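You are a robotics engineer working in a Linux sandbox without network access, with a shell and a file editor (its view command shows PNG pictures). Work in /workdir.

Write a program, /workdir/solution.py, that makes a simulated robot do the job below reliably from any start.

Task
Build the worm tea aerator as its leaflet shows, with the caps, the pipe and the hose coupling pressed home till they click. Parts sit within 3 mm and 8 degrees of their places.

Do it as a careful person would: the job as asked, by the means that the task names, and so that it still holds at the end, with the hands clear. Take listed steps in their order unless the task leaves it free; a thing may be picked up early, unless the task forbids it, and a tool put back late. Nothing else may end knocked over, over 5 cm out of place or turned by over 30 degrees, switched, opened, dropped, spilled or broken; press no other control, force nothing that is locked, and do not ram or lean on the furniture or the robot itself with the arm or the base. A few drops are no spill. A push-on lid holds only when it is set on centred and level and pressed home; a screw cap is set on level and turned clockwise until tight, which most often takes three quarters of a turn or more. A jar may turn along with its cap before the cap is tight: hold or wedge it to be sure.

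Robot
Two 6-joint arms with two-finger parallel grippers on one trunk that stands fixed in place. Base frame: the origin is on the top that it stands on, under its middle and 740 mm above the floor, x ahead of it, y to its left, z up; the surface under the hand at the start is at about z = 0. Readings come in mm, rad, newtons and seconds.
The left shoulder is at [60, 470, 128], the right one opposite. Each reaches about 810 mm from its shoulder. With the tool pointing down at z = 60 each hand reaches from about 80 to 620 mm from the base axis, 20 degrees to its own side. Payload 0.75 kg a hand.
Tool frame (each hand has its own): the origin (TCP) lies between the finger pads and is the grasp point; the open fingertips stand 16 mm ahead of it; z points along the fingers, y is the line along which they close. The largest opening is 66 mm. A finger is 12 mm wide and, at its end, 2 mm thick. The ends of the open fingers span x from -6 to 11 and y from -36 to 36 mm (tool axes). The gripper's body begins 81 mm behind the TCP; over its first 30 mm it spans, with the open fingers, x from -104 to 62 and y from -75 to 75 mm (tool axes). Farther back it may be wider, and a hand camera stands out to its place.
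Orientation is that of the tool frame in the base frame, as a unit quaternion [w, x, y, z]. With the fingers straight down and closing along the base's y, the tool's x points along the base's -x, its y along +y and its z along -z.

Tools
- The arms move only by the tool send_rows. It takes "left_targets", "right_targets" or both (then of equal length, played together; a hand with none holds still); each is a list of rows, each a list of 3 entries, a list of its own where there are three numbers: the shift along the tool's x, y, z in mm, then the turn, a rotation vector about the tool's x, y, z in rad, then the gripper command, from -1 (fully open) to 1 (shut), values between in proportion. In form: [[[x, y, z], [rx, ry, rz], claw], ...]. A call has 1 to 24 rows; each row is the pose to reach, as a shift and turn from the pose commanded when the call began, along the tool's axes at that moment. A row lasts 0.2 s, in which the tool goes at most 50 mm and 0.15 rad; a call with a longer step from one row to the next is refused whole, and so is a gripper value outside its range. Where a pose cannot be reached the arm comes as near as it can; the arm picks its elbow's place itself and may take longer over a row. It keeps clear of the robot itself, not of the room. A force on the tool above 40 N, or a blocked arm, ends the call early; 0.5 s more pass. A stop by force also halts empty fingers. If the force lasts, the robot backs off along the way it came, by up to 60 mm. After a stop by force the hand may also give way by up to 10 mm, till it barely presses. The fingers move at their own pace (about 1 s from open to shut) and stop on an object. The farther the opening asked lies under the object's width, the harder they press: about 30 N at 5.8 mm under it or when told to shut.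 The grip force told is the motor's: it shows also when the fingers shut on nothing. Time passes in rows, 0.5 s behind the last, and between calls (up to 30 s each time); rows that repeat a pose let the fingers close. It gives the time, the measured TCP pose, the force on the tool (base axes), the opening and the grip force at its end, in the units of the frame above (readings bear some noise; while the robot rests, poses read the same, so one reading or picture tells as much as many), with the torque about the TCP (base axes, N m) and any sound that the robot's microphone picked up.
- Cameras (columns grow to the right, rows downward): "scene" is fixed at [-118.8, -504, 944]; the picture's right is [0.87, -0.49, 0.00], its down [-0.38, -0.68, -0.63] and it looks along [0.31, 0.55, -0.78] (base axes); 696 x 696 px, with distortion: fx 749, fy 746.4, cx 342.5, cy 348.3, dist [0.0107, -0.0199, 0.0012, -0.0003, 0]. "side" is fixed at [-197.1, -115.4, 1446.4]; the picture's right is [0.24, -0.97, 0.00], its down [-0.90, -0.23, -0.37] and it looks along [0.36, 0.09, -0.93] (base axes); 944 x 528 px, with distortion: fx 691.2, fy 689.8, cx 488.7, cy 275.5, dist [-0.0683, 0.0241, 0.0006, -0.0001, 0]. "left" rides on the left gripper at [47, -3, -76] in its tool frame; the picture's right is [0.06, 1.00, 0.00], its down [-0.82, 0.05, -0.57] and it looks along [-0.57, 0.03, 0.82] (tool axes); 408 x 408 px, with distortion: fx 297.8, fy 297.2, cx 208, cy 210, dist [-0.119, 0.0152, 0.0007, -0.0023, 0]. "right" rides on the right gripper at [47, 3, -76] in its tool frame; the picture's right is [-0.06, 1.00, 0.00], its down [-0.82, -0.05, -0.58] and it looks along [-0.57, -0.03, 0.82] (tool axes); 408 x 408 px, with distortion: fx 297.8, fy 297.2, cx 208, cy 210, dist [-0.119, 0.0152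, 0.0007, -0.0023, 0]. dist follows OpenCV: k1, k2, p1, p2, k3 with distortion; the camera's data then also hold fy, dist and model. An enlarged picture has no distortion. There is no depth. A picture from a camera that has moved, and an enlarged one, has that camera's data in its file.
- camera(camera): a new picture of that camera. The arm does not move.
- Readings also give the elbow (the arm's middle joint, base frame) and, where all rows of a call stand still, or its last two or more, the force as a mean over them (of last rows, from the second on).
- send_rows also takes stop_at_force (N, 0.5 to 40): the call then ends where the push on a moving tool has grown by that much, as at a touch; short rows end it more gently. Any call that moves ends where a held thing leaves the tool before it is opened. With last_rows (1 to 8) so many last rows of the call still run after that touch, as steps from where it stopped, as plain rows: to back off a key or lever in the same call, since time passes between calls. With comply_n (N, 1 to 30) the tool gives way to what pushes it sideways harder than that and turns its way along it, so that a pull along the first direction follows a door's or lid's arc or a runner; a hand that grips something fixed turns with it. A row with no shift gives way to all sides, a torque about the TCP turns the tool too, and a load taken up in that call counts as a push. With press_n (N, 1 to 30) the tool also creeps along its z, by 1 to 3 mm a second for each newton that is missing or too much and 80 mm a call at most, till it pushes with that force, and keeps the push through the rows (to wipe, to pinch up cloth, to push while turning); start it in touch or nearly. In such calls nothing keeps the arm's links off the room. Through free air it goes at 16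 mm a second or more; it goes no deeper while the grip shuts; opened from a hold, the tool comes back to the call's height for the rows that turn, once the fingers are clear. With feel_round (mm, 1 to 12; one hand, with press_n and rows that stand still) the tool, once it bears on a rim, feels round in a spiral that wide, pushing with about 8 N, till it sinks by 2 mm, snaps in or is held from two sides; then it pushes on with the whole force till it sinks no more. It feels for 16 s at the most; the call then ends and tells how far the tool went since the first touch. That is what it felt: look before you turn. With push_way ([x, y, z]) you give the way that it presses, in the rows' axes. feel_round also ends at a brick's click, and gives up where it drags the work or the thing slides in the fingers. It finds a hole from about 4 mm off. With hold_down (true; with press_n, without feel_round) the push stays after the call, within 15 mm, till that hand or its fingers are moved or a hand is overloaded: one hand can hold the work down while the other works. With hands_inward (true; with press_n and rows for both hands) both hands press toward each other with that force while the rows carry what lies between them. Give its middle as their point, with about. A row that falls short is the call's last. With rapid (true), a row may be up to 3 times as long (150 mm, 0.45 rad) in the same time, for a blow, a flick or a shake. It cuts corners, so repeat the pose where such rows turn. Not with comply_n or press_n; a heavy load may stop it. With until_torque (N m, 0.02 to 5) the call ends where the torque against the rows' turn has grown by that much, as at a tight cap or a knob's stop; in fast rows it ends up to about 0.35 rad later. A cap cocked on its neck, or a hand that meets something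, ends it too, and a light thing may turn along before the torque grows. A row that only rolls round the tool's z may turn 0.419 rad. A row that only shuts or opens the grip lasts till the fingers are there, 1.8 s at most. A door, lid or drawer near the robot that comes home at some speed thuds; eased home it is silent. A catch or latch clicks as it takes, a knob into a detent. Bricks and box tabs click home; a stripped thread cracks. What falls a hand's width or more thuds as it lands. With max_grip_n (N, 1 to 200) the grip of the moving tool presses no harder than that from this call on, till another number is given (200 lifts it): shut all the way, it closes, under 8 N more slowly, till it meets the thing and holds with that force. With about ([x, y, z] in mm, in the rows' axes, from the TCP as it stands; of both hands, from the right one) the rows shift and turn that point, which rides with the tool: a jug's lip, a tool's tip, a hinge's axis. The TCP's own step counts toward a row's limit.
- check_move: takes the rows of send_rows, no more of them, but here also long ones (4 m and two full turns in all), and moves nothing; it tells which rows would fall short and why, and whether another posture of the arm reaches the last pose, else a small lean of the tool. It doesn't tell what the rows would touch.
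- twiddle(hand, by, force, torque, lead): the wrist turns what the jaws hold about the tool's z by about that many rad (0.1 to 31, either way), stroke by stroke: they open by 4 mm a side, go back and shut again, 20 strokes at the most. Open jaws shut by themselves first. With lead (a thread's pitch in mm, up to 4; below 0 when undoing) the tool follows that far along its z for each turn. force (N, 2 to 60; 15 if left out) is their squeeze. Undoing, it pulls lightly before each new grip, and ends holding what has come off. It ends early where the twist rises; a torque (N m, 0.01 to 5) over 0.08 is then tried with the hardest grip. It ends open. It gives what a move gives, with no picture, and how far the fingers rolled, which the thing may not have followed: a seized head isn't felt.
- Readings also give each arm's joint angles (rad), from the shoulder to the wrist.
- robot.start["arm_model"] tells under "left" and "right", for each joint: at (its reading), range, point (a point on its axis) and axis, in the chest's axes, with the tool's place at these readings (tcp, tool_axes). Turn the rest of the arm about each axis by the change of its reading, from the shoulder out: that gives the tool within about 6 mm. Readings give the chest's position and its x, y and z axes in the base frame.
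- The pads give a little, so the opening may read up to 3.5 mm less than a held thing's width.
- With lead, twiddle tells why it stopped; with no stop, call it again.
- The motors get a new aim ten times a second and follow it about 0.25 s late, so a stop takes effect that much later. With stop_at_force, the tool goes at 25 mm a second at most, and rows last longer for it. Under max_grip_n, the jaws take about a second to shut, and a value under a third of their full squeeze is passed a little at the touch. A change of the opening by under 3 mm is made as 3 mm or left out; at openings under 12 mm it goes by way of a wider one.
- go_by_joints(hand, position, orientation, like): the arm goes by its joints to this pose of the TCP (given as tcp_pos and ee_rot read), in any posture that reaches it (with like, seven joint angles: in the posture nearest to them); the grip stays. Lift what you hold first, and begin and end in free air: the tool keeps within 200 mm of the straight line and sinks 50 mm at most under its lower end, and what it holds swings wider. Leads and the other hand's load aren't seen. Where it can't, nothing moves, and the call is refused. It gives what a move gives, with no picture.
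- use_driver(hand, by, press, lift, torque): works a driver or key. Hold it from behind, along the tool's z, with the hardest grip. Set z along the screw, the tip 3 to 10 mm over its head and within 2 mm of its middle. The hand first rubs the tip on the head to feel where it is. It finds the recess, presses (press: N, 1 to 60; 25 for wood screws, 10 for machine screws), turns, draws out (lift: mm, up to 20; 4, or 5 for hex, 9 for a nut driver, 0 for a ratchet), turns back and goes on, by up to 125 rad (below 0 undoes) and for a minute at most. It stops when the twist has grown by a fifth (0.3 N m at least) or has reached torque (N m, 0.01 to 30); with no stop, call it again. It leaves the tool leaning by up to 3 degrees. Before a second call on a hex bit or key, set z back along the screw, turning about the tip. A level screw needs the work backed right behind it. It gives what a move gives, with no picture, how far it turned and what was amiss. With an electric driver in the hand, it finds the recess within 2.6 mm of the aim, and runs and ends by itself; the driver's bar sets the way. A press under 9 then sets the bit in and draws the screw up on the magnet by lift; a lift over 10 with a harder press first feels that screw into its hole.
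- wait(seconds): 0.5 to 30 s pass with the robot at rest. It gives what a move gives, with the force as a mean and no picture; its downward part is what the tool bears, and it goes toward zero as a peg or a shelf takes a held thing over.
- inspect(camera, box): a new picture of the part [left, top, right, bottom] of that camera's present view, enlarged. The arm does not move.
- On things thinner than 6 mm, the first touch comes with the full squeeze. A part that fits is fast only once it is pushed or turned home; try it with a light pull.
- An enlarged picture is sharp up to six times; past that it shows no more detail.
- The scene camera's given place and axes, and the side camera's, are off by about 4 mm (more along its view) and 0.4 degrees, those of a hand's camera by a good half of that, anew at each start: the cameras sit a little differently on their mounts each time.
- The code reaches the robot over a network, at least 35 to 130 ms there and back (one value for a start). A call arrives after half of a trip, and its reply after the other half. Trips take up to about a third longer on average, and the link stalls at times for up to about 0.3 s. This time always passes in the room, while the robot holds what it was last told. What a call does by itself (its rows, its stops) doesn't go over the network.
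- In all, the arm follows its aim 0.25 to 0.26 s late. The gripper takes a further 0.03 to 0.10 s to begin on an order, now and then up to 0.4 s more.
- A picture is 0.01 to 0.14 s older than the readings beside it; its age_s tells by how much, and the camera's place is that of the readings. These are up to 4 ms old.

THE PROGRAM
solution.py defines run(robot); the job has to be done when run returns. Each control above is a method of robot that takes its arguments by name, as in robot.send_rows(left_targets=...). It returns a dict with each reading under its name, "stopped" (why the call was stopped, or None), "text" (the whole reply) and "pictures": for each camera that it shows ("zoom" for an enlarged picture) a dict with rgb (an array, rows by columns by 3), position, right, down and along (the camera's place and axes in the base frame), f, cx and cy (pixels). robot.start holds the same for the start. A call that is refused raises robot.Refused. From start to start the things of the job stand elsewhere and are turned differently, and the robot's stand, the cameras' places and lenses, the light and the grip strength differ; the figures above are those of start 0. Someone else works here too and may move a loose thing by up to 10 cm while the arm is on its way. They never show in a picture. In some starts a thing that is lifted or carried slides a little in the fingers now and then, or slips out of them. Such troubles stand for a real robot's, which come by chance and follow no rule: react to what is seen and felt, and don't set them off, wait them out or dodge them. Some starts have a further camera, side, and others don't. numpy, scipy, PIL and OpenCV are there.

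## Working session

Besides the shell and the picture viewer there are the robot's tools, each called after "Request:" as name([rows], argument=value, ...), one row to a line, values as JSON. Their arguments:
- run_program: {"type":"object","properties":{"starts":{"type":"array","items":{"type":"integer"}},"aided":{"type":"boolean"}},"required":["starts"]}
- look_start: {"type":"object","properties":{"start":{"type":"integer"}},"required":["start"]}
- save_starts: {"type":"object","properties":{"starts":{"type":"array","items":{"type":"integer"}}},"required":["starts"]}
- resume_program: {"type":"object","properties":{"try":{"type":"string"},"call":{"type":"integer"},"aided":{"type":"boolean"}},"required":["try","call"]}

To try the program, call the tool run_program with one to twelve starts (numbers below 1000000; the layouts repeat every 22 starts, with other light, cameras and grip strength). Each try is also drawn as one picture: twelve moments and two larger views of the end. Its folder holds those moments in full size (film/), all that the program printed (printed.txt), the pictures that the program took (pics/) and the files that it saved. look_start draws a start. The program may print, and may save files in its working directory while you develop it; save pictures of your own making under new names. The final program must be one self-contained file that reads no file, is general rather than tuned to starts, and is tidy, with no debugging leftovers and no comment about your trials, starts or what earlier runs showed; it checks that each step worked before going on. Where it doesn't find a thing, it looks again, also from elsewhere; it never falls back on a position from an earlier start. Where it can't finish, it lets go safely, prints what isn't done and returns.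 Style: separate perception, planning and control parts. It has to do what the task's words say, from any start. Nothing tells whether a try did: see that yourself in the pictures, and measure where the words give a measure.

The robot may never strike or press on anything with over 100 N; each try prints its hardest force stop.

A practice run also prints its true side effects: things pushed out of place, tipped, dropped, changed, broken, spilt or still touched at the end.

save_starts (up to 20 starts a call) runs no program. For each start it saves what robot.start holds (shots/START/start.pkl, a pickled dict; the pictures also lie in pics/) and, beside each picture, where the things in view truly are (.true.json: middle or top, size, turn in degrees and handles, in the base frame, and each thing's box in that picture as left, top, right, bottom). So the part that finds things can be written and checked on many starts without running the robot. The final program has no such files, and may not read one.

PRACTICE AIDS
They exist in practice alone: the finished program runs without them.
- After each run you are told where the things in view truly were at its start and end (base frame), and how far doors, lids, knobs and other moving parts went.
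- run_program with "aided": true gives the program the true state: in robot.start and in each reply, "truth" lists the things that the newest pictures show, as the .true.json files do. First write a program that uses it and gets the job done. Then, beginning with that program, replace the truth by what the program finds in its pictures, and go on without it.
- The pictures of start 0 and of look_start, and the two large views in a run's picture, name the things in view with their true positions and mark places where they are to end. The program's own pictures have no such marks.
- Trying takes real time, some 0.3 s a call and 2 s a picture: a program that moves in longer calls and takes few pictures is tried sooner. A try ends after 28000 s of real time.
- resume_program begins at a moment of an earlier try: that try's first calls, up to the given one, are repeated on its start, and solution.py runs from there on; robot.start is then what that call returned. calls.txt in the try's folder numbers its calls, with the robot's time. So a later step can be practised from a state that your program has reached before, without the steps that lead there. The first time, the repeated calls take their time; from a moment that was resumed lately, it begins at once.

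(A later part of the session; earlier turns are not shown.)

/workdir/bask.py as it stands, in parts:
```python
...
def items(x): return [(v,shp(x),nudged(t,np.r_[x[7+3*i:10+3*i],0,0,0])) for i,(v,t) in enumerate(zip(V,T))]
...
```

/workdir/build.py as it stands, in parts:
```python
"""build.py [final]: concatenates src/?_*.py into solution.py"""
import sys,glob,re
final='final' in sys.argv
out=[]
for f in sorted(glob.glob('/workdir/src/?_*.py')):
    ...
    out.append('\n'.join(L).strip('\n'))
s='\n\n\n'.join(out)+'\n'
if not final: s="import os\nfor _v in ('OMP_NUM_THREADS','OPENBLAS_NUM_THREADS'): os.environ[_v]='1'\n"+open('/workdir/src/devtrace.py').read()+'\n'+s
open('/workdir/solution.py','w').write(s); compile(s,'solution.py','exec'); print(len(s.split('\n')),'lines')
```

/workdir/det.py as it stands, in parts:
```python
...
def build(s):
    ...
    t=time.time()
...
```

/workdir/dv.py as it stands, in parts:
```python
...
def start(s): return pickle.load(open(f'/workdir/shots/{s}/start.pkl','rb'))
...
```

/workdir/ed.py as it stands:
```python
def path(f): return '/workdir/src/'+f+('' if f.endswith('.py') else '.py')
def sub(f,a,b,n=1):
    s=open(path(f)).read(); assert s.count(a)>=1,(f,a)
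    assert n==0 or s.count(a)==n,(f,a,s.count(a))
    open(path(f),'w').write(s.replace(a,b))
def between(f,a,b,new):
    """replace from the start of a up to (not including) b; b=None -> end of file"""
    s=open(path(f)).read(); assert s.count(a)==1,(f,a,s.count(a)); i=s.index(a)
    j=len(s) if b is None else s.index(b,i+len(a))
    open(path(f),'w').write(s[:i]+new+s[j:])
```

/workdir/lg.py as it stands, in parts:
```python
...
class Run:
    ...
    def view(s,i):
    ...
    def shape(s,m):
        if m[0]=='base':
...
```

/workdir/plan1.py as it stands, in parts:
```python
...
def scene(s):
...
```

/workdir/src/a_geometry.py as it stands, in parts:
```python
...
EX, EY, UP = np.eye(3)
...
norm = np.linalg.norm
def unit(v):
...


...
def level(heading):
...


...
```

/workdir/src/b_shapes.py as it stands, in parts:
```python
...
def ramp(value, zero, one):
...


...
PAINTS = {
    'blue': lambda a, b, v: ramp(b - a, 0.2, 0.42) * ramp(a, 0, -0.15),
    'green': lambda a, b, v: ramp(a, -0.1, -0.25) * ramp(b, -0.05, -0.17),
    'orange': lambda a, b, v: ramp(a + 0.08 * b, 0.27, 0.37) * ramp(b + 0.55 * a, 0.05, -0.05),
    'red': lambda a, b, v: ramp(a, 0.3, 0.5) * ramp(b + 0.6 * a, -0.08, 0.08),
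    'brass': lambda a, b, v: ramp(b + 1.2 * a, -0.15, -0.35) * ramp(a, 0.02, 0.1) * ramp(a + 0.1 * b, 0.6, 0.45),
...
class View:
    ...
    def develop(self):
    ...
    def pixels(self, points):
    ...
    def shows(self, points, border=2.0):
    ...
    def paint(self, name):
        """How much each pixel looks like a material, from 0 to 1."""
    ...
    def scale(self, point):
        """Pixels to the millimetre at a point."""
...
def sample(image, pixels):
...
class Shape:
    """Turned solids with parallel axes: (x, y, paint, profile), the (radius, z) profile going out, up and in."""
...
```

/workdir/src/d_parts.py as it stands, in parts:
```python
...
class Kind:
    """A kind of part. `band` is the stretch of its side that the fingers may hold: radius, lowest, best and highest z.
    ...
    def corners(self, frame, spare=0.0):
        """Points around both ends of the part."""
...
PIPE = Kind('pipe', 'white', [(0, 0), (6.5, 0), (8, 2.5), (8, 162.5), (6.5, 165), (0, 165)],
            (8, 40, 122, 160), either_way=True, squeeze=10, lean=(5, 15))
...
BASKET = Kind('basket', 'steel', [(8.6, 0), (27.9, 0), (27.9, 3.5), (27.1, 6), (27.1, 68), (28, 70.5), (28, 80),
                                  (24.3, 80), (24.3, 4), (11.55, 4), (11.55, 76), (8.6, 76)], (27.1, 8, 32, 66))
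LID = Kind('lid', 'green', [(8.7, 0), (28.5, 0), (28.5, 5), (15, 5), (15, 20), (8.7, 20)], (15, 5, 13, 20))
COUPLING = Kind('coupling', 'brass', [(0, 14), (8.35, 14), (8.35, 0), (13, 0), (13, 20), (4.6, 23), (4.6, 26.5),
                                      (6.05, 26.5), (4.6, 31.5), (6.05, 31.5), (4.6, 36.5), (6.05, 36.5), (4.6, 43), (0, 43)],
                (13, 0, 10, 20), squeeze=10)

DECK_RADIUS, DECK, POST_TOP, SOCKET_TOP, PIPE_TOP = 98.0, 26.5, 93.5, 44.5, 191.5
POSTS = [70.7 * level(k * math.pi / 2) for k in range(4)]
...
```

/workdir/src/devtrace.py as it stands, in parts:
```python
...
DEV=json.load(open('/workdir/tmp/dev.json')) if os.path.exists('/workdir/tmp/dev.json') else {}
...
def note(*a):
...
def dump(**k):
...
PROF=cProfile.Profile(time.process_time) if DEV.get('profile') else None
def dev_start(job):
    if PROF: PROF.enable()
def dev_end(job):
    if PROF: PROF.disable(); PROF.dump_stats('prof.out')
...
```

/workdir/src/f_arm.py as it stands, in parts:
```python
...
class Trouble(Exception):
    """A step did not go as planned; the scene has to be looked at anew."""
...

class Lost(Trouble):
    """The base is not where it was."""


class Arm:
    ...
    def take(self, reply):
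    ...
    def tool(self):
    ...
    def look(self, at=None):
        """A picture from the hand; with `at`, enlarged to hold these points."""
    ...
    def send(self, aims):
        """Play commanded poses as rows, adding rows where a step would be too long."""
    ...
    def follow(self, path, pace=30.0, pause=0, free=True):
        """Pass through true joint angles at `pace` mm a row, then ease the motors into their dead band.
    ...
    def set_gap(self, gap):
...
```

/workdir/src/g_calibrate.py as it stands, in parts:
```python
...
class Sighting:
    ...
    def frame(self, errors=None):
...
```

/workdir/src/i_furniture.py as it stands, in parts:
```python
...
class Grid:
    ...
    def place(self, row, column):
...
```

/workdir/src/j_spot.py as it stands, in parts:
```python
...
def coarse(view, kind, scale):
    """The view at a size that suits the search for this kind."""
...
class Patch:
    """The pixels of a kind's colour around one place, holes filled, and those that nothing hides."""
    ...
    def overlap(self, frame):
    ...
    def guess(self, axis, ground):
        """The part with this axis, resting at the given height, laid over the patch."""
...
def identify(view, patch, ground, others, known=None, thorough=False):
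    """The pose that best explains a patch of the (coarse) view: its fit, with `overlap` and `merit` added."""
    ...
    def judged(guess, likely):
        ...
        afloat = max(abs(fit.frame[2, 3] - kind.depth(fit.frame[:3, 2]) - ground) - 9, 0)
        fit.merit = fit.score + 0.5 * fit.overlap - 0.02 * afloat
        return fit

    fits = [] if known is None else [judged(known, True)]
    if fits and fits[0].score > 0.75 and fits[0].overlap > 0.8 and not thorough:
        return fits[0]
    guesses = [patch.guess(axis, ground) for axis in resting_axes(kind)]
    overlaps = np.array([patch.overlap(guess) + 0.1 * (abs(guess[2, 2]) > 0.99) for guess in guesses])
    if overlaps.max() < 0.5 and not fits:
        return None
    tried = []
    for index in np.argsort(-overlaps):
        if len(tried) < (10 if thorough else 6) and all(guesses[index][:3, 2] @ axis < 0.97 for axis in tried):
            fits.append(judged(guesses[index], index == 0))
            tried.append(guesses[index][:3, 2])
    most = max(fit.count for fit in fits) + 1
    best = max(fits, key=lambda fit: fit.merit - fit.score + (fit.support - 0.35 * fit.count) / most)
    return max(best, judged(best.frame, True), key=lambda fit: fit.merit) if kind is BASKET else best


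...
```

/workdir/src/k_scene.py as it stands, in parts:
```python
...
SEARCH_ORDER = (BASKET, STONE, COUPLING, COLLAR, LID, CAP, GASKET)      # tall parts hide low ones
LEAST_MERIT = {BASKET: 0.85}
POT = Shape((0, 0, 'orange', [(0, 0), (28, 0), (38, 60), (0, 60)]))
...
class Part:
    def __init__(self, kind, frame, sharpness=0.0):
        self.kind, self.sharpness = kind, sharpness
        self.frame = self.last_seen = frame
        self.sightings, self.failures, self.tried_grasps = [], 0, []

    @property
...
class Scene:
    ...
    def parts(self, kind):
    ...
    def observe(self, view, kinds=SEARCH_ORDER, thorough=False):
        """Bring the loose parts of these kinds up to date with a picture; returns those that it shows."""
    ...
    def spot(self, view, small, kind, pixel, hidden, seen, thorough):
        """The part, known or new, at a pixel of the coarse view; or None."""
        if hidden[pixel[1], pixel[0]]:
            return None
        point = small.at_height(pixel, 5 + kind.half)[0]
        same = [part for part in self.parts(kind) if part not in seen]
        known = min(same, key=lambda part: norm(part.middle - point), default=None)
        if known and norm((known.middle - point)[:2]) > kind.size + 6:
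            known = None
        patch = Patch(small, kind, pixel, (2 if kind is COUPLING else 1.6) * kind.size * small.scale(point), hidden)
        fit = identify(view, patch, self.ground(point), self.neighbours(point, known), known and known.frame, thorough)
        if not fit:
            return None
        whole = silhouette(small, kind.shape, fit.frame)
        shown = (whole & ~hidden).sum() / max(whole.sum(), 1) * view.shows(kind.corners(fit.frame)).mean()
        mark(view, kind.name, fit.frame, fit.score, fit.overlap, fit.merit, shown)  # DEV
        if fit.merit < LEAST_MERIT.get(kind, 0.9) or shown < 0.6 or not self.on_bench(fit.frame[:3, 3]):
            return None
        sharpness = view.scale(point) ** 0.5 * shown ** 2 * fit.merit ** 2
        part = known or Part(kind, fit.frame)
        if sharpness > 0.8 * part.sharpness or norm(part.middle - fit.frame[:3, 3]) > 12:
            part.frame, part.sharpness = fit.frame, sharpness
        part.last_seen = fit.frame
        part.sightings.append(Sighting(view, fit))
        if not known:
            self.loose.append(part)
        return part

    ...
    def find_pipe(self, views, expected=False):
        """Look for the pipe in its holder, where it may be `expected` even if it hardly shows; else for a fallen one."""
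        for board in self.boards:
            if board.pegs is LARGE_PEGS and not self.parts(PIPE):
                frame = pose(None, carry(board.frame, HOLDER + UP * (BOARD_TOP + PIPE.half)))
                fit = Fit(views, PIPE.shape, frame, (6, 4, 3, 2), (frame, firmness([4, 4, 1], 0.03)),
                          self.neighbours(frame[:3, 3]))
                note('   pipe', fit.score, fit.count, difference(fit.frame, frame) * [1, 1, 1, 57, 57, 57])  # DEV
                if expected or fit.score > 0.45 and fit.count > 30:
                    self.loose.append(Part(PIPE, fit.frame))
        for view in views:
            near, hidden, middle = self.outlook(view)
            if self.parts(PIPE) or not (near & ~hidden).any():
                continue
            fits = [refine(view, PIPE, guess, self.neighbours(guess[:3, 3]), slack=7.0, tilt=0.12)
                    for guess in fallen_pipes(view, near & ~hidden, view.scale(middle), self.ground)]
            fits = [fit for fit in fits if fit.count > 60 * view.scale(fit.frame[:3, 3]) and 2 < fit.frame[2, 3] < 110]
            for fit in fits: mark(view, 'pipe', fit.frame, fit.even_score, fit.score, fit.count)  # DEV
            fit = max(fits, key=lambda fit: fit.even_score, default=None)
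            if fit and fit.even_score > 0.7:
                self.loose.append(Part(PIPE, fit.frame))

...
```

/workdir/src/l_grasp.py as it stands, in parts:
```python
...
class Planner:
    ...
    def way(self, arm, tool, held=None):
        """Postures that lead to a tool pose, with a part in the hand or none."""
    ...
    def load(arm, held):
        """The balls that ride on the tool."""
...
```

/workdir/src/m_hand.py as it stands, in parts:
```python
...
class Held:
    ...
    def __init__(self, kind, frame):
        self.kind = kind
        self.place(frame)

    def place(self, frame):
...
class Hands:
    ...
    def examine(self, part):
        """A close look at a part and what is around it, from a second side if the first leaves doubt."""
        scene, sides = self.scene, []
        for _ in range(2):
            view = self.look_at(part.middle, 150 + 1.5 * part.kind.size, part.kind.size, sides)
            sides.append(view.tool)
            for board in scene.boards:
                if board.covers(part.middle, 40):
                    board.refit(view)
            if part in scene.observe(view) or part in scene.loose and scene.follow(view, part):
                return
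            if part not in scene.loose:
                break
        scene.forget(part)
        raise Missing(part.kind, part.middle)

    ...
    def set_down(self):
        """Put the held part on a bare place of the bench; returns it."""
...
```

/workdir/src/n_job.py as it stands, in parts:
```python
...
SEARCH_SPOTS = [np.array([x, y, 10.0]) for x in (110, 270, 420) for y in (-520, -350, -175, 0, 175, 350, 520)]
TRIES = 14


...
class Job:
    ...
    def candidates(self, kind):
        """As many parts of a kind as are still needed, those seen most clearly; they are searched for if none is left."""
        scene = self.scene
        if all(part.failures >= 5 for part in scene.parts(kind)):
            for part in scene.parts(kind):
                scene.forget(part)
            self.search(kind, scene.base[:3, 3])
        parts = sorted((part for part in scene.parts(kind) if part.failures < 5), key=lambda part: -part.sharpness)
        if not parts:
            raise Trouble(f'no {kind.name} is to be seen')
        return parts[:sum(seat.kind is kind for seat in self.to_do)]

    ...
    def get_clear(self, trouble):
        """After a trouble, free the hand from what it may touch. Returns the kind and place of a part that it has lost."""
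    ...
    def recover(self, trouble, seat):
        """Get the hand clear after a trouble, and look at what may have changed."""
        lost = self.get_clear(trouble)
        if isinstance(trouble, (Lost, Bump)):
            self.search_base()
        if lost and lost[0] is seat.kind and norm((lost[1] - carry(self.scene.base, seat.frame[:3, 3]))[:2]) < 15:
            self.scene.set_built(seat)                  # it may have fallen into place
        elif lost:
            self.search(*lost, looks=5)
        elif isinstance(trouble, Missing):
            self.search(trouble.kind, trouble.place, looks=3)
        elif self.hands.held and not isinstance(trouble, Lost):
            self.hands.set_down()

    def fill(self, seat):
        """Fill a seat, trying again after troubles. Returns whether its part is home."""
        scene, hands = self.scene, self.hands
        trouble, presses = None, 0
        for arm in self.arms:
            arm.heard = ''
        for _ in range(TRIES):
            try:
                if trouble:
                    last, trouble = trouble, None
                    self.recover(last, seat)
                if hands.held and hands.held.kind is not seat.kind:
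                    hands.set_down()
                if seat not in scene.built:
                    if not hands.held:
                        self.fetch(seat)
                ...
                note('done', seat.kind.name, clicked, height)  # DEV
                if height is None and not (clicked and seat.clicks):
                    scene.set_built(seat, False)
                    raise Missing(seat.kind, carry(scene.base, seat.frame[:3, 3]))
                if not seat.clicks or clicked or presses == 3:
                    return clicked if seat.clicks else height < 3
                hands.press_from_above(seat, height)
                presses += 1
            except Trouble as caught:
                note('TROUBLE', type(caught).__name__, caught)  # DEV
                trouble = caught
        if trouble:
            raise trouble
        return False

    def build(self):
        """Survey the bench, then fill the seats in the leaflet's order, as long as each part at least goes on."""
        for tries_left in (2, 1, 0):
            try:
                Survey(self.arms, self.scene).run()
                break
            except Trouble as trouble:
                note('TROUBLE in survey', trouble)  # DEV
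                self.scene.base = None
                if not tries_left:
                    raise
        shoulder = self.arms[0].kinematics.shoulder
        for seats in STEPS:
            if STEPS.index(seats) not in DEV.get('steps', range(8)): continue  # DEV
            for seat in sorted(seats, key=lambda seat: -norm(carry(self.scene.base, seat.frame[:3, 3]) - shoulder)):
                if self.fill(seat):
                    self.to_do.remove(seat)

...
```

View /workdir/tmp/m.png

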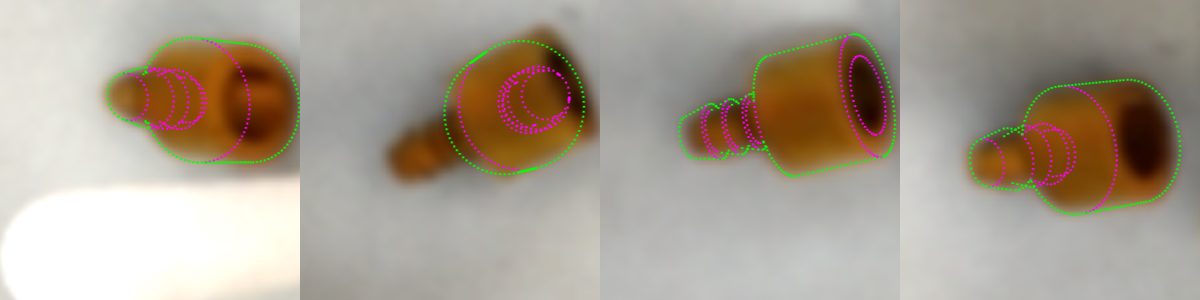

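```bash
cd /workdir && cat > tmp/c4.py <<'E'
import sys; sys.path.insert(0,'/workdir')
from lg import *
import dv,time
# collect (view, point) samples with the coupling in view
S=[]
def add(tag,views,P):
    for i,v in views:
        if v.rgb.shape[0]>420 or abs(v.focal[0]-298)>40: continue
        if v.shows(P,25) and norm(P-v.eye)<430 and sample(v.covered,v.pixels(P+np.array([[0,0,0],[18,0,0],[-18,0,0],[0,18,0],[0,-18,0]]))[None]).max()<.3:
            v.arm=None; v.paints={}; v.smoothings={}; v.tone=None; S.append((tag,i,v,P))
for d in sorted(glob.glob('/workdir/runs/01[25]_start*')+glob.glob('/workdir/runs/013_start10')):
    if not os.path.exists(d+'/log.pkl'): continue
    R=Run(os.path.basename(d)); M=[(m[4],m[1][:3,3]) for e in R.L['views'][:30] for m in e['marks'] if m[0]=='coupling' and len(m)>4]
    if not M: continue
    P=max(M,key=lambda m:m[0])[1].copy(); P[2]=min(P[2],16)
    held=min([i for i,e in enumerate(R.L['views']) for m in e['marks'] if m[0]=='held coupling']+[len(R.L['views'])])
    if d.endswith('015_start14'): held=104
    if d.endswith('015_start0'): held=119
    add(os.path.basename(d),[(i,R.view(i)) for i,e in enumerate(R.L['views'][:held]) if e['side']=='right'],P)
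import det
for s in (1,6,7,13,15,18):
    sc,V,arms,t=det.build(s); c=sc.parts(COUPLING)
    if c: add('sv%d'%s,list(enumerate(V)),c[0].middle)
    else: print('none',s)
pickle.dump(S,open('/workdir/tmp/coup.pkl','wb')); print(len(S))
E
cat det.py | head -30; python3 tmp/c4.py
cat > tmp/c5.py <<'E'
import sys; sys.path.insert(0,'/workdir')
from lg import *
import j_spot,time
S=pickle.load(open('/workdir/tmp/coup.pkl','rb')); by={}
if len(sys.argv)>1: exec(open(sys.argv[1]).read())
t0=time.time()
for tag,i,v,P in S:
    v.develop(); small=coarse(v,COUPLING,v.scale(P)); px=small.pixels(P)
    patch=Patch(small,COUPLING,px,2*COUPLING.size*small.scale(P),small.covered>.5)
    f=identify(v,patch,0 if P[2]<17 else 9,[])
    by.setdefault(tag,[]).append((i,f,v.scale(P)))
ok=n=bad=0
for tag,L in by.items():
    F=[f for _,f,_ in L if f]; lying=[f for f in F if abs(f.frame[2,2])<.5]
    ref=max(lying,key=lambda f:sum(g.merit*(g.frame[:3,2]@f.frame[:3,2]>.95) for g in lying)).frame[:3,2] if lying else EX*0
    o=[]
    for i,f,sc in L:
        good=f is not None and f.frame[:3,2]@ref>.93; n+=1; ok+=good and f.merit>.9; bad+=f is not None and not good and f.merit>.9
        o.append('%d:%s%s'%(i,'%.2f'%f.merit if f else '-','' if good else 'X'))
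    if '-q' not in sys.argv: print(tag,ref,*o)
print('ok',ok,'bad',bad,'of',n,'t %.1f'%(time.time()-t0))
E
python3 tmp/c5.py
```

```text
from meas import *
from k_scene import *
import time
NM={'rubber gasket':GASKET,'air stone':STONE,'stone cap':CAP,'air pipe':PIPE,'spacer collar':COLLAR,'mesh basket':BASKET,'basket lid':LID}
def build(s):
    V,arms,base=survey(RUNS[s]); S=[v for v in V if v.tag in('survey','find')]
    sc=Scene(); sc.base=base; sc.boards=find_boards(S); sc.leaflets=find_leaflets(S); sc.pots=find_pots(S); sc.log=[]
    t=time.time()
    for k in (SEARCH_ORDER[:1],SEARCH_ORDER[1:]):
        for v in S: sc.observe(v,k)
    return sc,V,arms,time.time()-t
def compare(s,sc,verbose=True):
    T=[t for t in truth(s) if t['name'] in NM and t['name']!='air pipe']; used=[]; out=[]
    for t in T:
        c=np.array(t['centre']); P=[p for p in sc.loose if p.kind is NM[t['name']] and norm(p.middle-c)<25]
        if not P: out.append('MISS %s %s'%(t['name'],c)); continue
        p=min(P,key=lambda p:norm(p.middle-c)); used.append(p); tilt=angle_between(p.axis,UP)/DEG; tt=t['tilt']
        if p.kind.either_way: tt=min(tt,180-tt)
        if abs(tilt-tt)>8 or abs(p.middle[2]-c[2])>6: out.append('%s %s d%s tilt %d/%d n%d'%(p.kind.name,c,(p.middle-c).round(),tilt,tt,len(p.sightings)))
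    for p in sc.loose:
        if p not in used: out.append('EXTRA %s %s %s n%d m%.2f'%(p.kind.name,p.middle.round(),p.axis.round(1),len(p.sightings),p.sharpness))
    print(s,*out,sep='\n   ')
def zooms(s,sc,V):
    T={tuple(t['centre']):t for t in truth(s)}; ms=[]
    for i,v in enumerate(V):
        if not isinstance(v.tag,tuple) or v.tag[0]=='air pipe' or (v.tag[0]=='brass' and abs(v.tag[1][1])>600): continue
        k=NM.get(v.tag[0],COUPLING); c=np.array(v.tag[1]); sc.log=[]; t0=time.time()
        seen=[p for p in sc.observe(v,[k],True) if norm(p.middle-c)<28]
        if not seen: print('   zoom',i,'none',k.name,c,[(np.round(l[3:],2)) for l in sc.log]); continue
        f=seen[0].sightings[-1][1]; tilt=angle_between(f.frame[:3,2],UP)/DEG; tt=90 if k is COUPLING else T[v.tag[1]]['tilt']
66
012_start0 [-0.73 -0.69  0.02] 24:1.17 25:1.11 52:1.25 53:1.26
012_start1 [ 0.97 -0.22  0.  ] 21:1.13 22:1.13 26:1.09 49:1.16 50:1.23
012_start3 [0.99 0.1  0.06] 23:1.11 24:1.19 26:1.11 46:1.28 50:1.01 51:1.28 52:1.27
012_start4 [-0.02  1.    0.04] 23:1.13 24:1.06 26:1.03 44:1.02 49:1.03 50:1.24
013_start10 [ 0.83  0.56 -0.02] 23:1.17 26:1.00 123:0.64 124:1.22
015_start0 [-0.73 -0.68  0.02] 24:1.18 25:1.09 117:1.24 118:1.26
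015_start14 [-0.8   0.59 -0.03] 21:0.94 24:0.78 99:1.09
015_start16 [0.09 1.   0.02] 25:1.09 26:0.95 120:1.02 121:1.24
015_start2 [ 0.36 -0.89 -0.29] 24:0.87X 25:0.88X 27:0.85 99:0.81X 100:1.10
015_start3 [0.99 0.1  0.07] 23:1.14 24:1.16 26:1.08 128:1.08 129:1.30
015_start8 [-0.47 -0.88  0.02] 24:1.16 25:1.10 124:0.69X 125:1.18 126:1.26
sv1 [ 0.98 -0.19 -0.01] 37:1.09 44:1.10 48:1.14
sv6 [-0.76  0.65 -0.02] 31:1.02 51:1.08
sv7 [ 0.47 -0.88  0.02] 33:1.01 37:1.06
sv13 [-0.99 -0.14 -0.01] 30:1.14 34:1.15 42:1.14 47:1.09
sv15 [ 0.64 -0.77  0.03] 29:1.13
sv18 [-0.77  0.64  0.02] 33:1.10 38:1.11
ok 59 bad 0 of 66 t 5.5
```

```bash
cd /workdir && cat > tmp/v1.py <<'E'
import b_shapes
b_shapes.PAINTS['brass']=lambda a,b,v: ramp(b+1.2*a,-0.15,-0.35)*ramp(a,0.02,0.1)*np.maximum(ramp(a+0.1*b,0.6,0.45),ramp(v,85,60))
E
cat > tmp/v2.py <<'E'
COUPLING.shape=Shape((0,0,'brass',np.array([(0,14),(8.35,14),(8.35,0),(13,0),(13,20),(4.8,23),(5.4,30),(5.4,38),(4.6,43),(0,43)])-[0,21.5]))
E
cat > tmp/v3.py <<'E'
def ra(kind):
    propped=[unit(UP+0.4*level(k*math.pi/3)) for k in range(6)]
    lying=[level(k*math.pi/8) for k in range(8)]
    axes=[UP]+propped+lying
    return axes+[-a for a in axes]+[unit(level(k*math.pi/8)-0.25*UP) for k in range(16)]
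j_spot.resting_axes=ra
E
cat tmp/v1.py tmp/v2.py > tmp/v12.py; cat tmp/v1.py tmp/v2.py tmp/v3.py > tmp/v123.py
for v in v1 v2 v12; do python3 tmp/c5.py tmp/$v.py | grep -E "^ok|015_start2|015_start14|015_start8"; done; python3 tmp/c5.py tmp/v123.py
```

```text
015_start14 [-0.8   0.59 -0.03] 21:0.94 24:0.78 99:1.09
015_start2 [ 0.35 -0.9  -0.26] 24:0.88X 25:0.85X 27:0.86 99:0.81X 100:1.14
015_start8 [-0.47 -0.88  0.02] 24:1.16 25:1.10 124:0.69X 125:1.15 126:1.27
ok 59 bad 0 of 66 t 5.6
015_start14 [-0.81  0.59 -0.03] 21:0.95 24:0.78 99:1.10
015_start2 [ 0.37 -0.89 -0.27] 24:0.97X 25:0.93X 27:0.92 99:0.86X 100:1.13
015_start8 [-0.48 -0.88  0.04] 24:1.25 25:1.08 124:0.69X 125:1.21 126:1.29
ok 59 bad 3 of 66 t 5.0
015_start14 [-0.81  0.59 -0.03] 21:0.95 24:0.78 99:1.12
015_start2 [ 0.37 -0.89 -0.27] 24:0.97X 25:0.92X 27:0.93 99:0.89X 100:1.16
015_start8 [-0.48 -0.88  0.04] 24:1.25 25:1.08 124:0.69X 125:1.19 126:1.30
ok 59 bad 3 of 66 t 5.2
012_start0 [-0.69 -0.69 -0.23] 24:1.03 25:1.13 52:1.25 53:1.20
012_start1 [ 0.97 -0.22  0.01] 21:1.19 22:1.18 26:1.20 49:1.20 50:1.20
012_start3 [0.99 0.11 0.07] 23:1.22 24:1.23 26:1.15 46:1.28 50:1.02 51:1.26 52:1.27
012_start4 [ 0.01  0.99 -0.16] 23:1.09 24:1.11 26:1.11 44:1.09 49:0.92 50:1.25
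013_start10 [ 0.83  0.56 -0.02] 23:1.18 26:1.03 123:0.65X 124:1.18
015_start0 [-0.69 -0.69 -0.24] 24:1.00 25:1.11 117:1.23 118:1.22
015_start14 [-0.74  0.57 -0.35] 21:0.98 24:0.84 99:1.11
015_start16 [0.08 1.   0.04] 25:1.23 26:0.91X 120:1.03 121:1.23
015_start2 [ 0.37 -0.89 -0.27] 24:0.97X 25:0.92X 27:0.93 99:0.89X 100:1.17
015_start3 [0.99 0.11 0.07] 23:1.26 24:1.22 26:1.10 128:1.02 129:1.29
015_start8 [-0.48 -0.88  0.04] 24:1.25 25:1.08 124:0.67X 125:1.19 126:1.30
sv1 [ 0.98 -0.19 -0.03] 37:1.20 44:1.20 48:1.15
sv6 [-0.76  0.64 -0.04] 31:1.07 51:1.04
sv7 [ 0.49 -0.87 -0.02] 33:1.15 37:1.14
sv13 [-0.99 -0.13 -0.03] 30:1.19 34:1.20 42:1.28 47:1.18
sv15 [ 0.64 -0.77  0.03] 29:1.30
sv18 [-0.77  0.64 -0.03] 33:1.08 38:1.11
ok 59 bad 3 of 66 t 6.5
```

```bash
cd /workdir && python3 - <<'E'
from ed import *
sub('j_spot','''    overlaps = np.array([patch.overlap(guess) + 0.1 * (abs(guess[2, 2]) > 0.99) for guess in guesses])
''','''    usual = [abs(guess[2, 2]) < 0.01 if kind is COUPLING else abs(guess[2, 2]) > 0.99 for guess in guesses]
    overlaps = np.array([patch.overlap(guess) for guess in guesses]) + 0.1 * np.array(usual)
''')
sub('j_spot','''    return max(best, judged(best.frame, True), key=lambda fit: fit.merit) if kind is BASKET else best
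''','''    return max(best, judged(best.frame, True), key=lambda fit: fit.merit) if kind in (BASKET, COUPLING) else best
''')
E
cat > tmp/v4.py <<'E'
_cl=j_spot.colour_layer
def cl(view,kind):
    br=cv2.morphologyEx(view.paint('brass'), cv2.MORPH_CLOSE, np.ones((9, 9), np.uint8))
    bore=view.paint('red')*ramp(view.tone.max(2),90,70)
    return np.maximum(br,bore*cv2.dilate(br,np.ones((21,21),np.uint8)))
j_spot.colour_layer=cl
E
cat tmp/v2.py tmp/v4.py > tmp/v24.py; echo > tmp/v0.py
for v in v0 v2 v4; do python3 tmp/c5.py tmp/$v.py | grep -E "^ok|015_start2|015_start14|015_start8"; done; python3 tmp/c5.py tmp/v24.py
python3 - <<'E'
from lg import *
for d in sorted(glob.glob('/workdir/runs/015_start*')):
    R=Run(os.path.basename(d)); M=[(round(m[4],2),i,tuple(m[1][:3,3].round().astype(int).tolist())) for i,e in enumerate(R.L['views']) for m in e['marks'] if m[0]=='coupling' and len(m)>4 and .68<m[4]<.92 and m[5]>.6]
    print(d[-10:],sorted(M)[::-1][:6])
E
```

```text
015_start14 [-0.8   0.6  -0.03] 21:0.97 24:0.80 99:1.09
015_start2 [ 0.4  -0.85 -0.35] 24:0.87X 25:0.88X 27:0.88 99:0.76 100:1.14
015_start8 [-0.47 -0.88  0.02] 24:1.16 25:1.12 124:0.68 125:1.24 126:1.26
ok 60 bad 0 of 66 t 6.1
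015_start14 [-0.81  0.59 -0.03] 21:0.95 24:0.80 99:1.10
015_start2 [ 0.4  -0.84 -0.36] 24:0.97X 25:0.93X 27:0.96 99:0.89 100:1.13
015_start8 [-0.47 -0.88  0.02] 24:1.26 25:1.09 124:1.22 125:1.25 126:1.29
ok 60 bad 3 of 66 t 5.5
015_start14 [-0.8   0.6  -0.03] 21:0.97 24:0.80 99:1.09
015_start2 [ 0.4  -0.85 -0.35] 24:0.87X 25:0.88X 27:0.88 99:0.76 100:1.14
015_start8 [-0.47 -0.88  0.02] 24:1.16 25:1.12 124:0.68 125:1.23 126:1.26
ok 60 bad 0 of 66 t 6.8
012_start0 [-0.73 -0.68  0.03] 24:1.16 25:1.14 52:1.26 53:1.21
012_start1 [ 0.97 -0.22  0.01] 21:1.19 22:1.18 26:1.22 49:1.21 50:1.20
012_start3 [0.99 0.1  0.06] 23:1.23 24:1.25 26:1.15 46:1.27 50:1.01 51:1.26 52:1.27
012_start4 [-0.02  1.    0.04] 23:1.21 24:1.15 26:1.10 44:1.22 49:1.09 50:1.25
013_start10 [ 0.83  0.56 -0.02] 23:1.18 26:1.06 123:0.77 124:1.19
015_start0 [-0.73 -0.68  0.02] 24:1.17 25:1.11 117:1.24 118:1.22
015_start14 [-0.81  0.59 -0.03] 21:0.95 24:0.80 99:1.10
015_start16 [0.08 1.   0.04] 25:1.24 26:0.99X 120:1.03 121:1.23
015_start2 [ 0.4  -0.84 -0.36] 24:0.97X 25:0.93X 27:0.96 99:0.89 100:1.13
015_start3 [0.99 0.1  0.07] 23:1.27 24:1.18 26:1.11 128:1.01 129:1.29
015_start8 [-0.47 -0.88  0.02] 24:1.26 25:1.09 124:1.22 125:1.25 126:1.29
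sv1 [ 0.98 -0.19 -0.02] 37:1.17 44:1.20 48:1.16
sv6 [-0.77  0.64 -0.01] 31:1.06 51:1.15
sv7 [ 0.48 -0.88  0.01] 33:1.17 37:1.13
sv13 [-0.99 -0.14 -0.02] 30:1.18 34:1.20 42:1.29 47:1.20
sv15 [ 0.63 -0.77  0.03] 29:1.29
sv18 [-0.77  0.63  0.03] 33:1.17 38:1.13
ok 60 bad 3 of 66 t 6.3
015_start0 []
15_start14 [(np.float64(0.92), 24, (416, -339, 12))]
15_start16 [(np.float64(0.7), 28, (210, 328, 31))]
015_start2 [(np.float64(0.87), 27, (405, -468, 12)), (np.float64(0.87), 24, (401, -462, 22)), (np.float64(0.86), 25, (400, -459, 24)), (np.float64(0.81), 99, (399, -465, 24))]
015_start3 []
015_start8 [(np.float64(0.7), 124, (237, -402, 26)), (np.float64(0.7), 124, (237, -402, 26))]
```

```bash
cd /workdir && python3 - <<'E'
from ed import *
between('d_parts',"COUPLING = Kind(","DECK_RADIUS,",'''COUPLING = Kind('coupling', 'brass', [(0, 14), (8.35, 14), (8.35, 0), (13, 0), (13, 20), (4.8, 23), (5.4, 30), (5.4, 38),
                                      (4.6, 43), (0, 43)], (13, 0, 10, 20), squeeze=10)

''')
sub('k_scene','LEAST_MERIT = {BASKET: 0.85}','LEAST_MERIT = {BASKET: 0.85, COUPLING: 0.85}')
sub('k_scene','''        self.sightings, self.failures, self.tried_grasps = [], 0, []
''','''        self.sightings, self.merit, self.failures, self.tried_grasps = [], 0.0, 0, []
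''')
sub('k_scene','''        part.last_seen = fit.frame
''','''        part.last_seen, part.merit = fit.frame, fit.merit
''')
sub('k_scene','if expected or fit.score > 0.45 and fit.count > 30:','if expected or fit.score > 0.62 and fit.count > 40:')
sub('m_hand','''            if part in scene.observe(view) or part in scene.loose and scene.follow(view, part):
                return
''','''            seen = scene.observe(view)
            if part in scene.loose and part.kind not in (PIPE, BASKET) and (part not in seen or part.merit < 1.05):
                seen += scene.observe(self.arm.look(part.kind.corners(part.frame, 18)), [part.kind], thorough=True)
                note('   enlarged', part.merit, part.middle, part.axis)  # DEV
            if part in seen or part in scene.loose and scene.follow(view, part):
                return
''')
sub('m_hand','''        self.kind = kind
        self.place(frame)
''','''        self.kind, self.troubles = kind, 0
        self.place(frame)
''')
sub('f_arm','''class Lost(Trouble):''','''class Unseen(Trouble):
    """A search of the whole bench has not found a part."""


class Lost(Trouble):''')
sub('n_job',"raise Trouble(f'no {kind.name} is to be seen')","raise Unseen(f'no {kind.name} is to be seen')")
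sub('n_job','''        elif self.hands.held and not isinstance(trouble, Lost):
            self.hands.set_down()
''','''        elif held and not isinstance(trouble, Lost):
            held.troubles += 1
            if held.troubles >= (4 if held.kind is PIPE else 2):
                self.hands.set_down()
''')
sub('n_job','''        lost = self.get_clear(trouble)
''','''        lost, held = self.get_clear(trouble), self.hands.held
''')
sub('n_job','TRIES = 14\n','''PATIENCE = 20                   # troubles at one seat; a vain search of the whole bench counts as seven
MISHAPS = (Trouble, ArithmeticError, LookupError, ValueError, cv2.error)       # a picture may also defy the reckoning
''')
sub('n_job','''        trouble, presses = None, 0
''','''        trouble, presses, patience = None, 0, PATIENCE
''')
sub('n_job','        for _ in range(TRIES):\n','        while patience > 0:\n')
sub('n_job','''            except Trouble as caught:
                note('TROUBLE', type(caught).__name__, caught)  # DEV
                trouble = caught
        if trouble:
            raise trouble
        return False
''','''            except MISHAPS as caught:
                note_trouble(caught)  # DEV
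                trouble = caught
                patience -= 7 if isinstance(trouble, Unseen) else 1
        raise trouble
''')
sub('n_job','''            except Trouble as trouble:
                note('TROUBLE in survey', trouble)  # DEV''','''            except MISHAPS as trouble:
                note_trouble(trouble)  # DEV''')
sub('n_job','''            except Trouble as caught:
                trouble = caught


''','''            except MISHAPS as caught:
                note_trouble(caught)  # DEV
                trouble = caught


''')
sub('n_job','''    except Trouble as caught:
        trouble = caught
        print''','''    except MISHAPS as caught:
        trouble = caught
        print''')
sub('n_job',"DEV.get('steps', range(8))","MINE.get('steps', range(8))")
sub('devtrace','''def dev_start(job):
    if PROF: PROF.enable()
''','''import traceback
MINE=dict(DEV,**DEV.get(os.getcwd().split('start')[-1],{}))
def note_trouble(e):
    note('TROUBLE',type(e).__name__,e)
    if not any(c.__name__=='Trouble' for c in type(e).__mro__): note('CRASH',traceback.format_exc())
def dev_start(job):
    """faults: [what, kind, nth, value]; drop = open the fingers part way through the carry, base = false belief, weak = no push"""
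    if PROF: PROF.enable()
    H,F,G=job.hands,[list(f) for f in MINE.get('faults',[])],job.hands.take.__func__.__globals__
    def due(what):
        for f in F:
            if f[0]==what and H.held and H.held.kind.name==f[1] and sum(s.kind is H.held.kind for s in job.scene.built)==f[2]:
                F.remove(f); note('FAULT',f); return f
    travel,press=H.travel,H.press
    def travel2(tool):
        f=due('base')
        if f: job.scene.base=G['nudged'](job.scene.base,np.array(f[3],float)); tool=G['shifted'](tool,np.array(f[3][:3],float))
        f=due('drop')
        if f:
            arm=H.arm; way=[arm.q]+H.planner.way(arm,tool,H.held); L=np.r_[0,np.cumsum([G['sweep'](arm,a,b) for a,b in zip(way,way[1:])])]
            q=np.array([np.interp(f[3]*L[-1],L,c) for c in np.array(way).T])
            arm.follow([w for w,l in zip(way[1:],L[1:]) if l<f[3]*L[-1]]+[q]); claw=arm.claw; note('FAULT drop at',arm.tool[:3,3])
            arm.set_gap(H.held.kind.width+12); arm.send([arm.commanded]*3); arm.claw=claw; arm.send([arm.commanded]); arm.commanded=arm.read_tool if 0 else arm.commanded
            raise G['Slip']('injected')
        travel(tool)
    H.travel=travel2
    H.press=lambda tool,point: False if due('weak') else press(tool,point)
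''')
E
python3 build.py && python3 plan1.py 0 14 && cat > tmp/dev.json <<'E'
{}
E
cat st.py
```

```text
2768 lines
0 5s gask: l l10 c0.3 d0, l l10 c0.3 d0, l l10 c0.3 d0, l l0 c0.6 d0 | ston: l l10 c0.2 d0, l l20 c0.2 d0, l l10 c0.2 d0, l l20 c0.2 d0 | cap: l l10 c0.6 d0, l l10 c0.7 d0, l l30 c2.0 d0, l l-24 c2.4 d0 | pipe: r l20 c1.9 d0 | coll: r l30 c0.8 d13 | bask: l l38 c0.4 d0 | lid: r l30 c0.6 d0 | coup: NONE(90)
14 5s gask: l l20 c0.1 d0, l l10 c0.3 d0, l l10 c0.4 d0, NONE(0,86) | ston: l l20 c0.0 d0, l l20 c0.0 d0, l l20 c0.1 d0, l l20 c0.1 d0 | cap: l l20 c0.7 d0, l l10 c0.6 d0, l l10 c0.6 d0, NONE(90) | pipe: r l30 c2.6 d0 | coll: l l30 c1.2 d13 | bask: r l38 c0.7 d0 | lid: r l38 c0.8 d0 | coup: r l45 c3.1 d0
"""st.py run : statistics from traces"""
import sys,re,glob,numpy as np,collections
np.set_printoptions(precision=2,suppress=True,linewidth=170)
def nums(s): return [float(x) for x in re.findall(r'-?\d+\.?\d*(?:e-?\d+)?',s)]
S=collections.defaultdict(list)
for f in sorted(sum([glob.glob('runs/%s_start*/trace.txt'%r) for r in sys.argv[1:]],[])):
    k=None; first=True
    for l in open(f):
        w=l.split(); body=' '.join(w[3:]); n=nums(body)
        if w[3]=='take': k=w[4]; first=True; tries=0
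        if w[3]=='held':
            S[k,'held1' if first else 'held2'].append(n[:1]+n[2:]); first=False
            if np.linalg.norm(n[2:5])>2.6 or np.linalg.norm(n[5:8])>4.5 or n[0]<.5: print(f[5:17],w[0],w[2],k,body)
        if w[3]=='sunk': S[k,'sunk'].append(n[:3]); tries+=1; S[k,'first ok'].append([n[2]<-4.5]) if tries==1 else 0
        if w[3]=='down': S[k,'down'].append([n[1],n[2],n[3]-n[0]])
        if w[3]=='check': S[k,'check'].append([n[0],n[5]])
        if w[3]=='grasp': S[k,'miss'].append(n[:3]) if abs(n[2])<10 else 0
for (k,t),v in sorted(S.items(),key=lambda x:(x[0][1],x[0][0])):
    v=np.array(v,float); print(t,k,len(v),'mean',v.mean(0),'sd',v.std(0), 'min %.2f'%v[:,0].min() if t in('check','held1','held2') else '')
```

```bash
cd /workdir && cat > tmp/dev.json <<'E'
{"14":{"steps":[3,4,5,6,7],"faults":[["weak","pipe",0],["drop","collar",0,0.5],["drop","lid",0,0.4],["weak","coupling",0]]},
 "2":{"steps":[0,1,2],"faults":[["base","gasket",1,[-50,40,0,0,0,0.3]],["drop","gasket",2,0.95],["drop","stone",0,0.5],["base","stone",2,[30,-60,0,0,0,-0.2]],["weak","cap",1],["drop","cap",2,0.6]]},
 "35":{"steps":[3,4,5,6,7],"faults":[["drop","pipe",0,0.4],["drop","basket",0,0.4]]}}
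E
```

```text
(no output)
```

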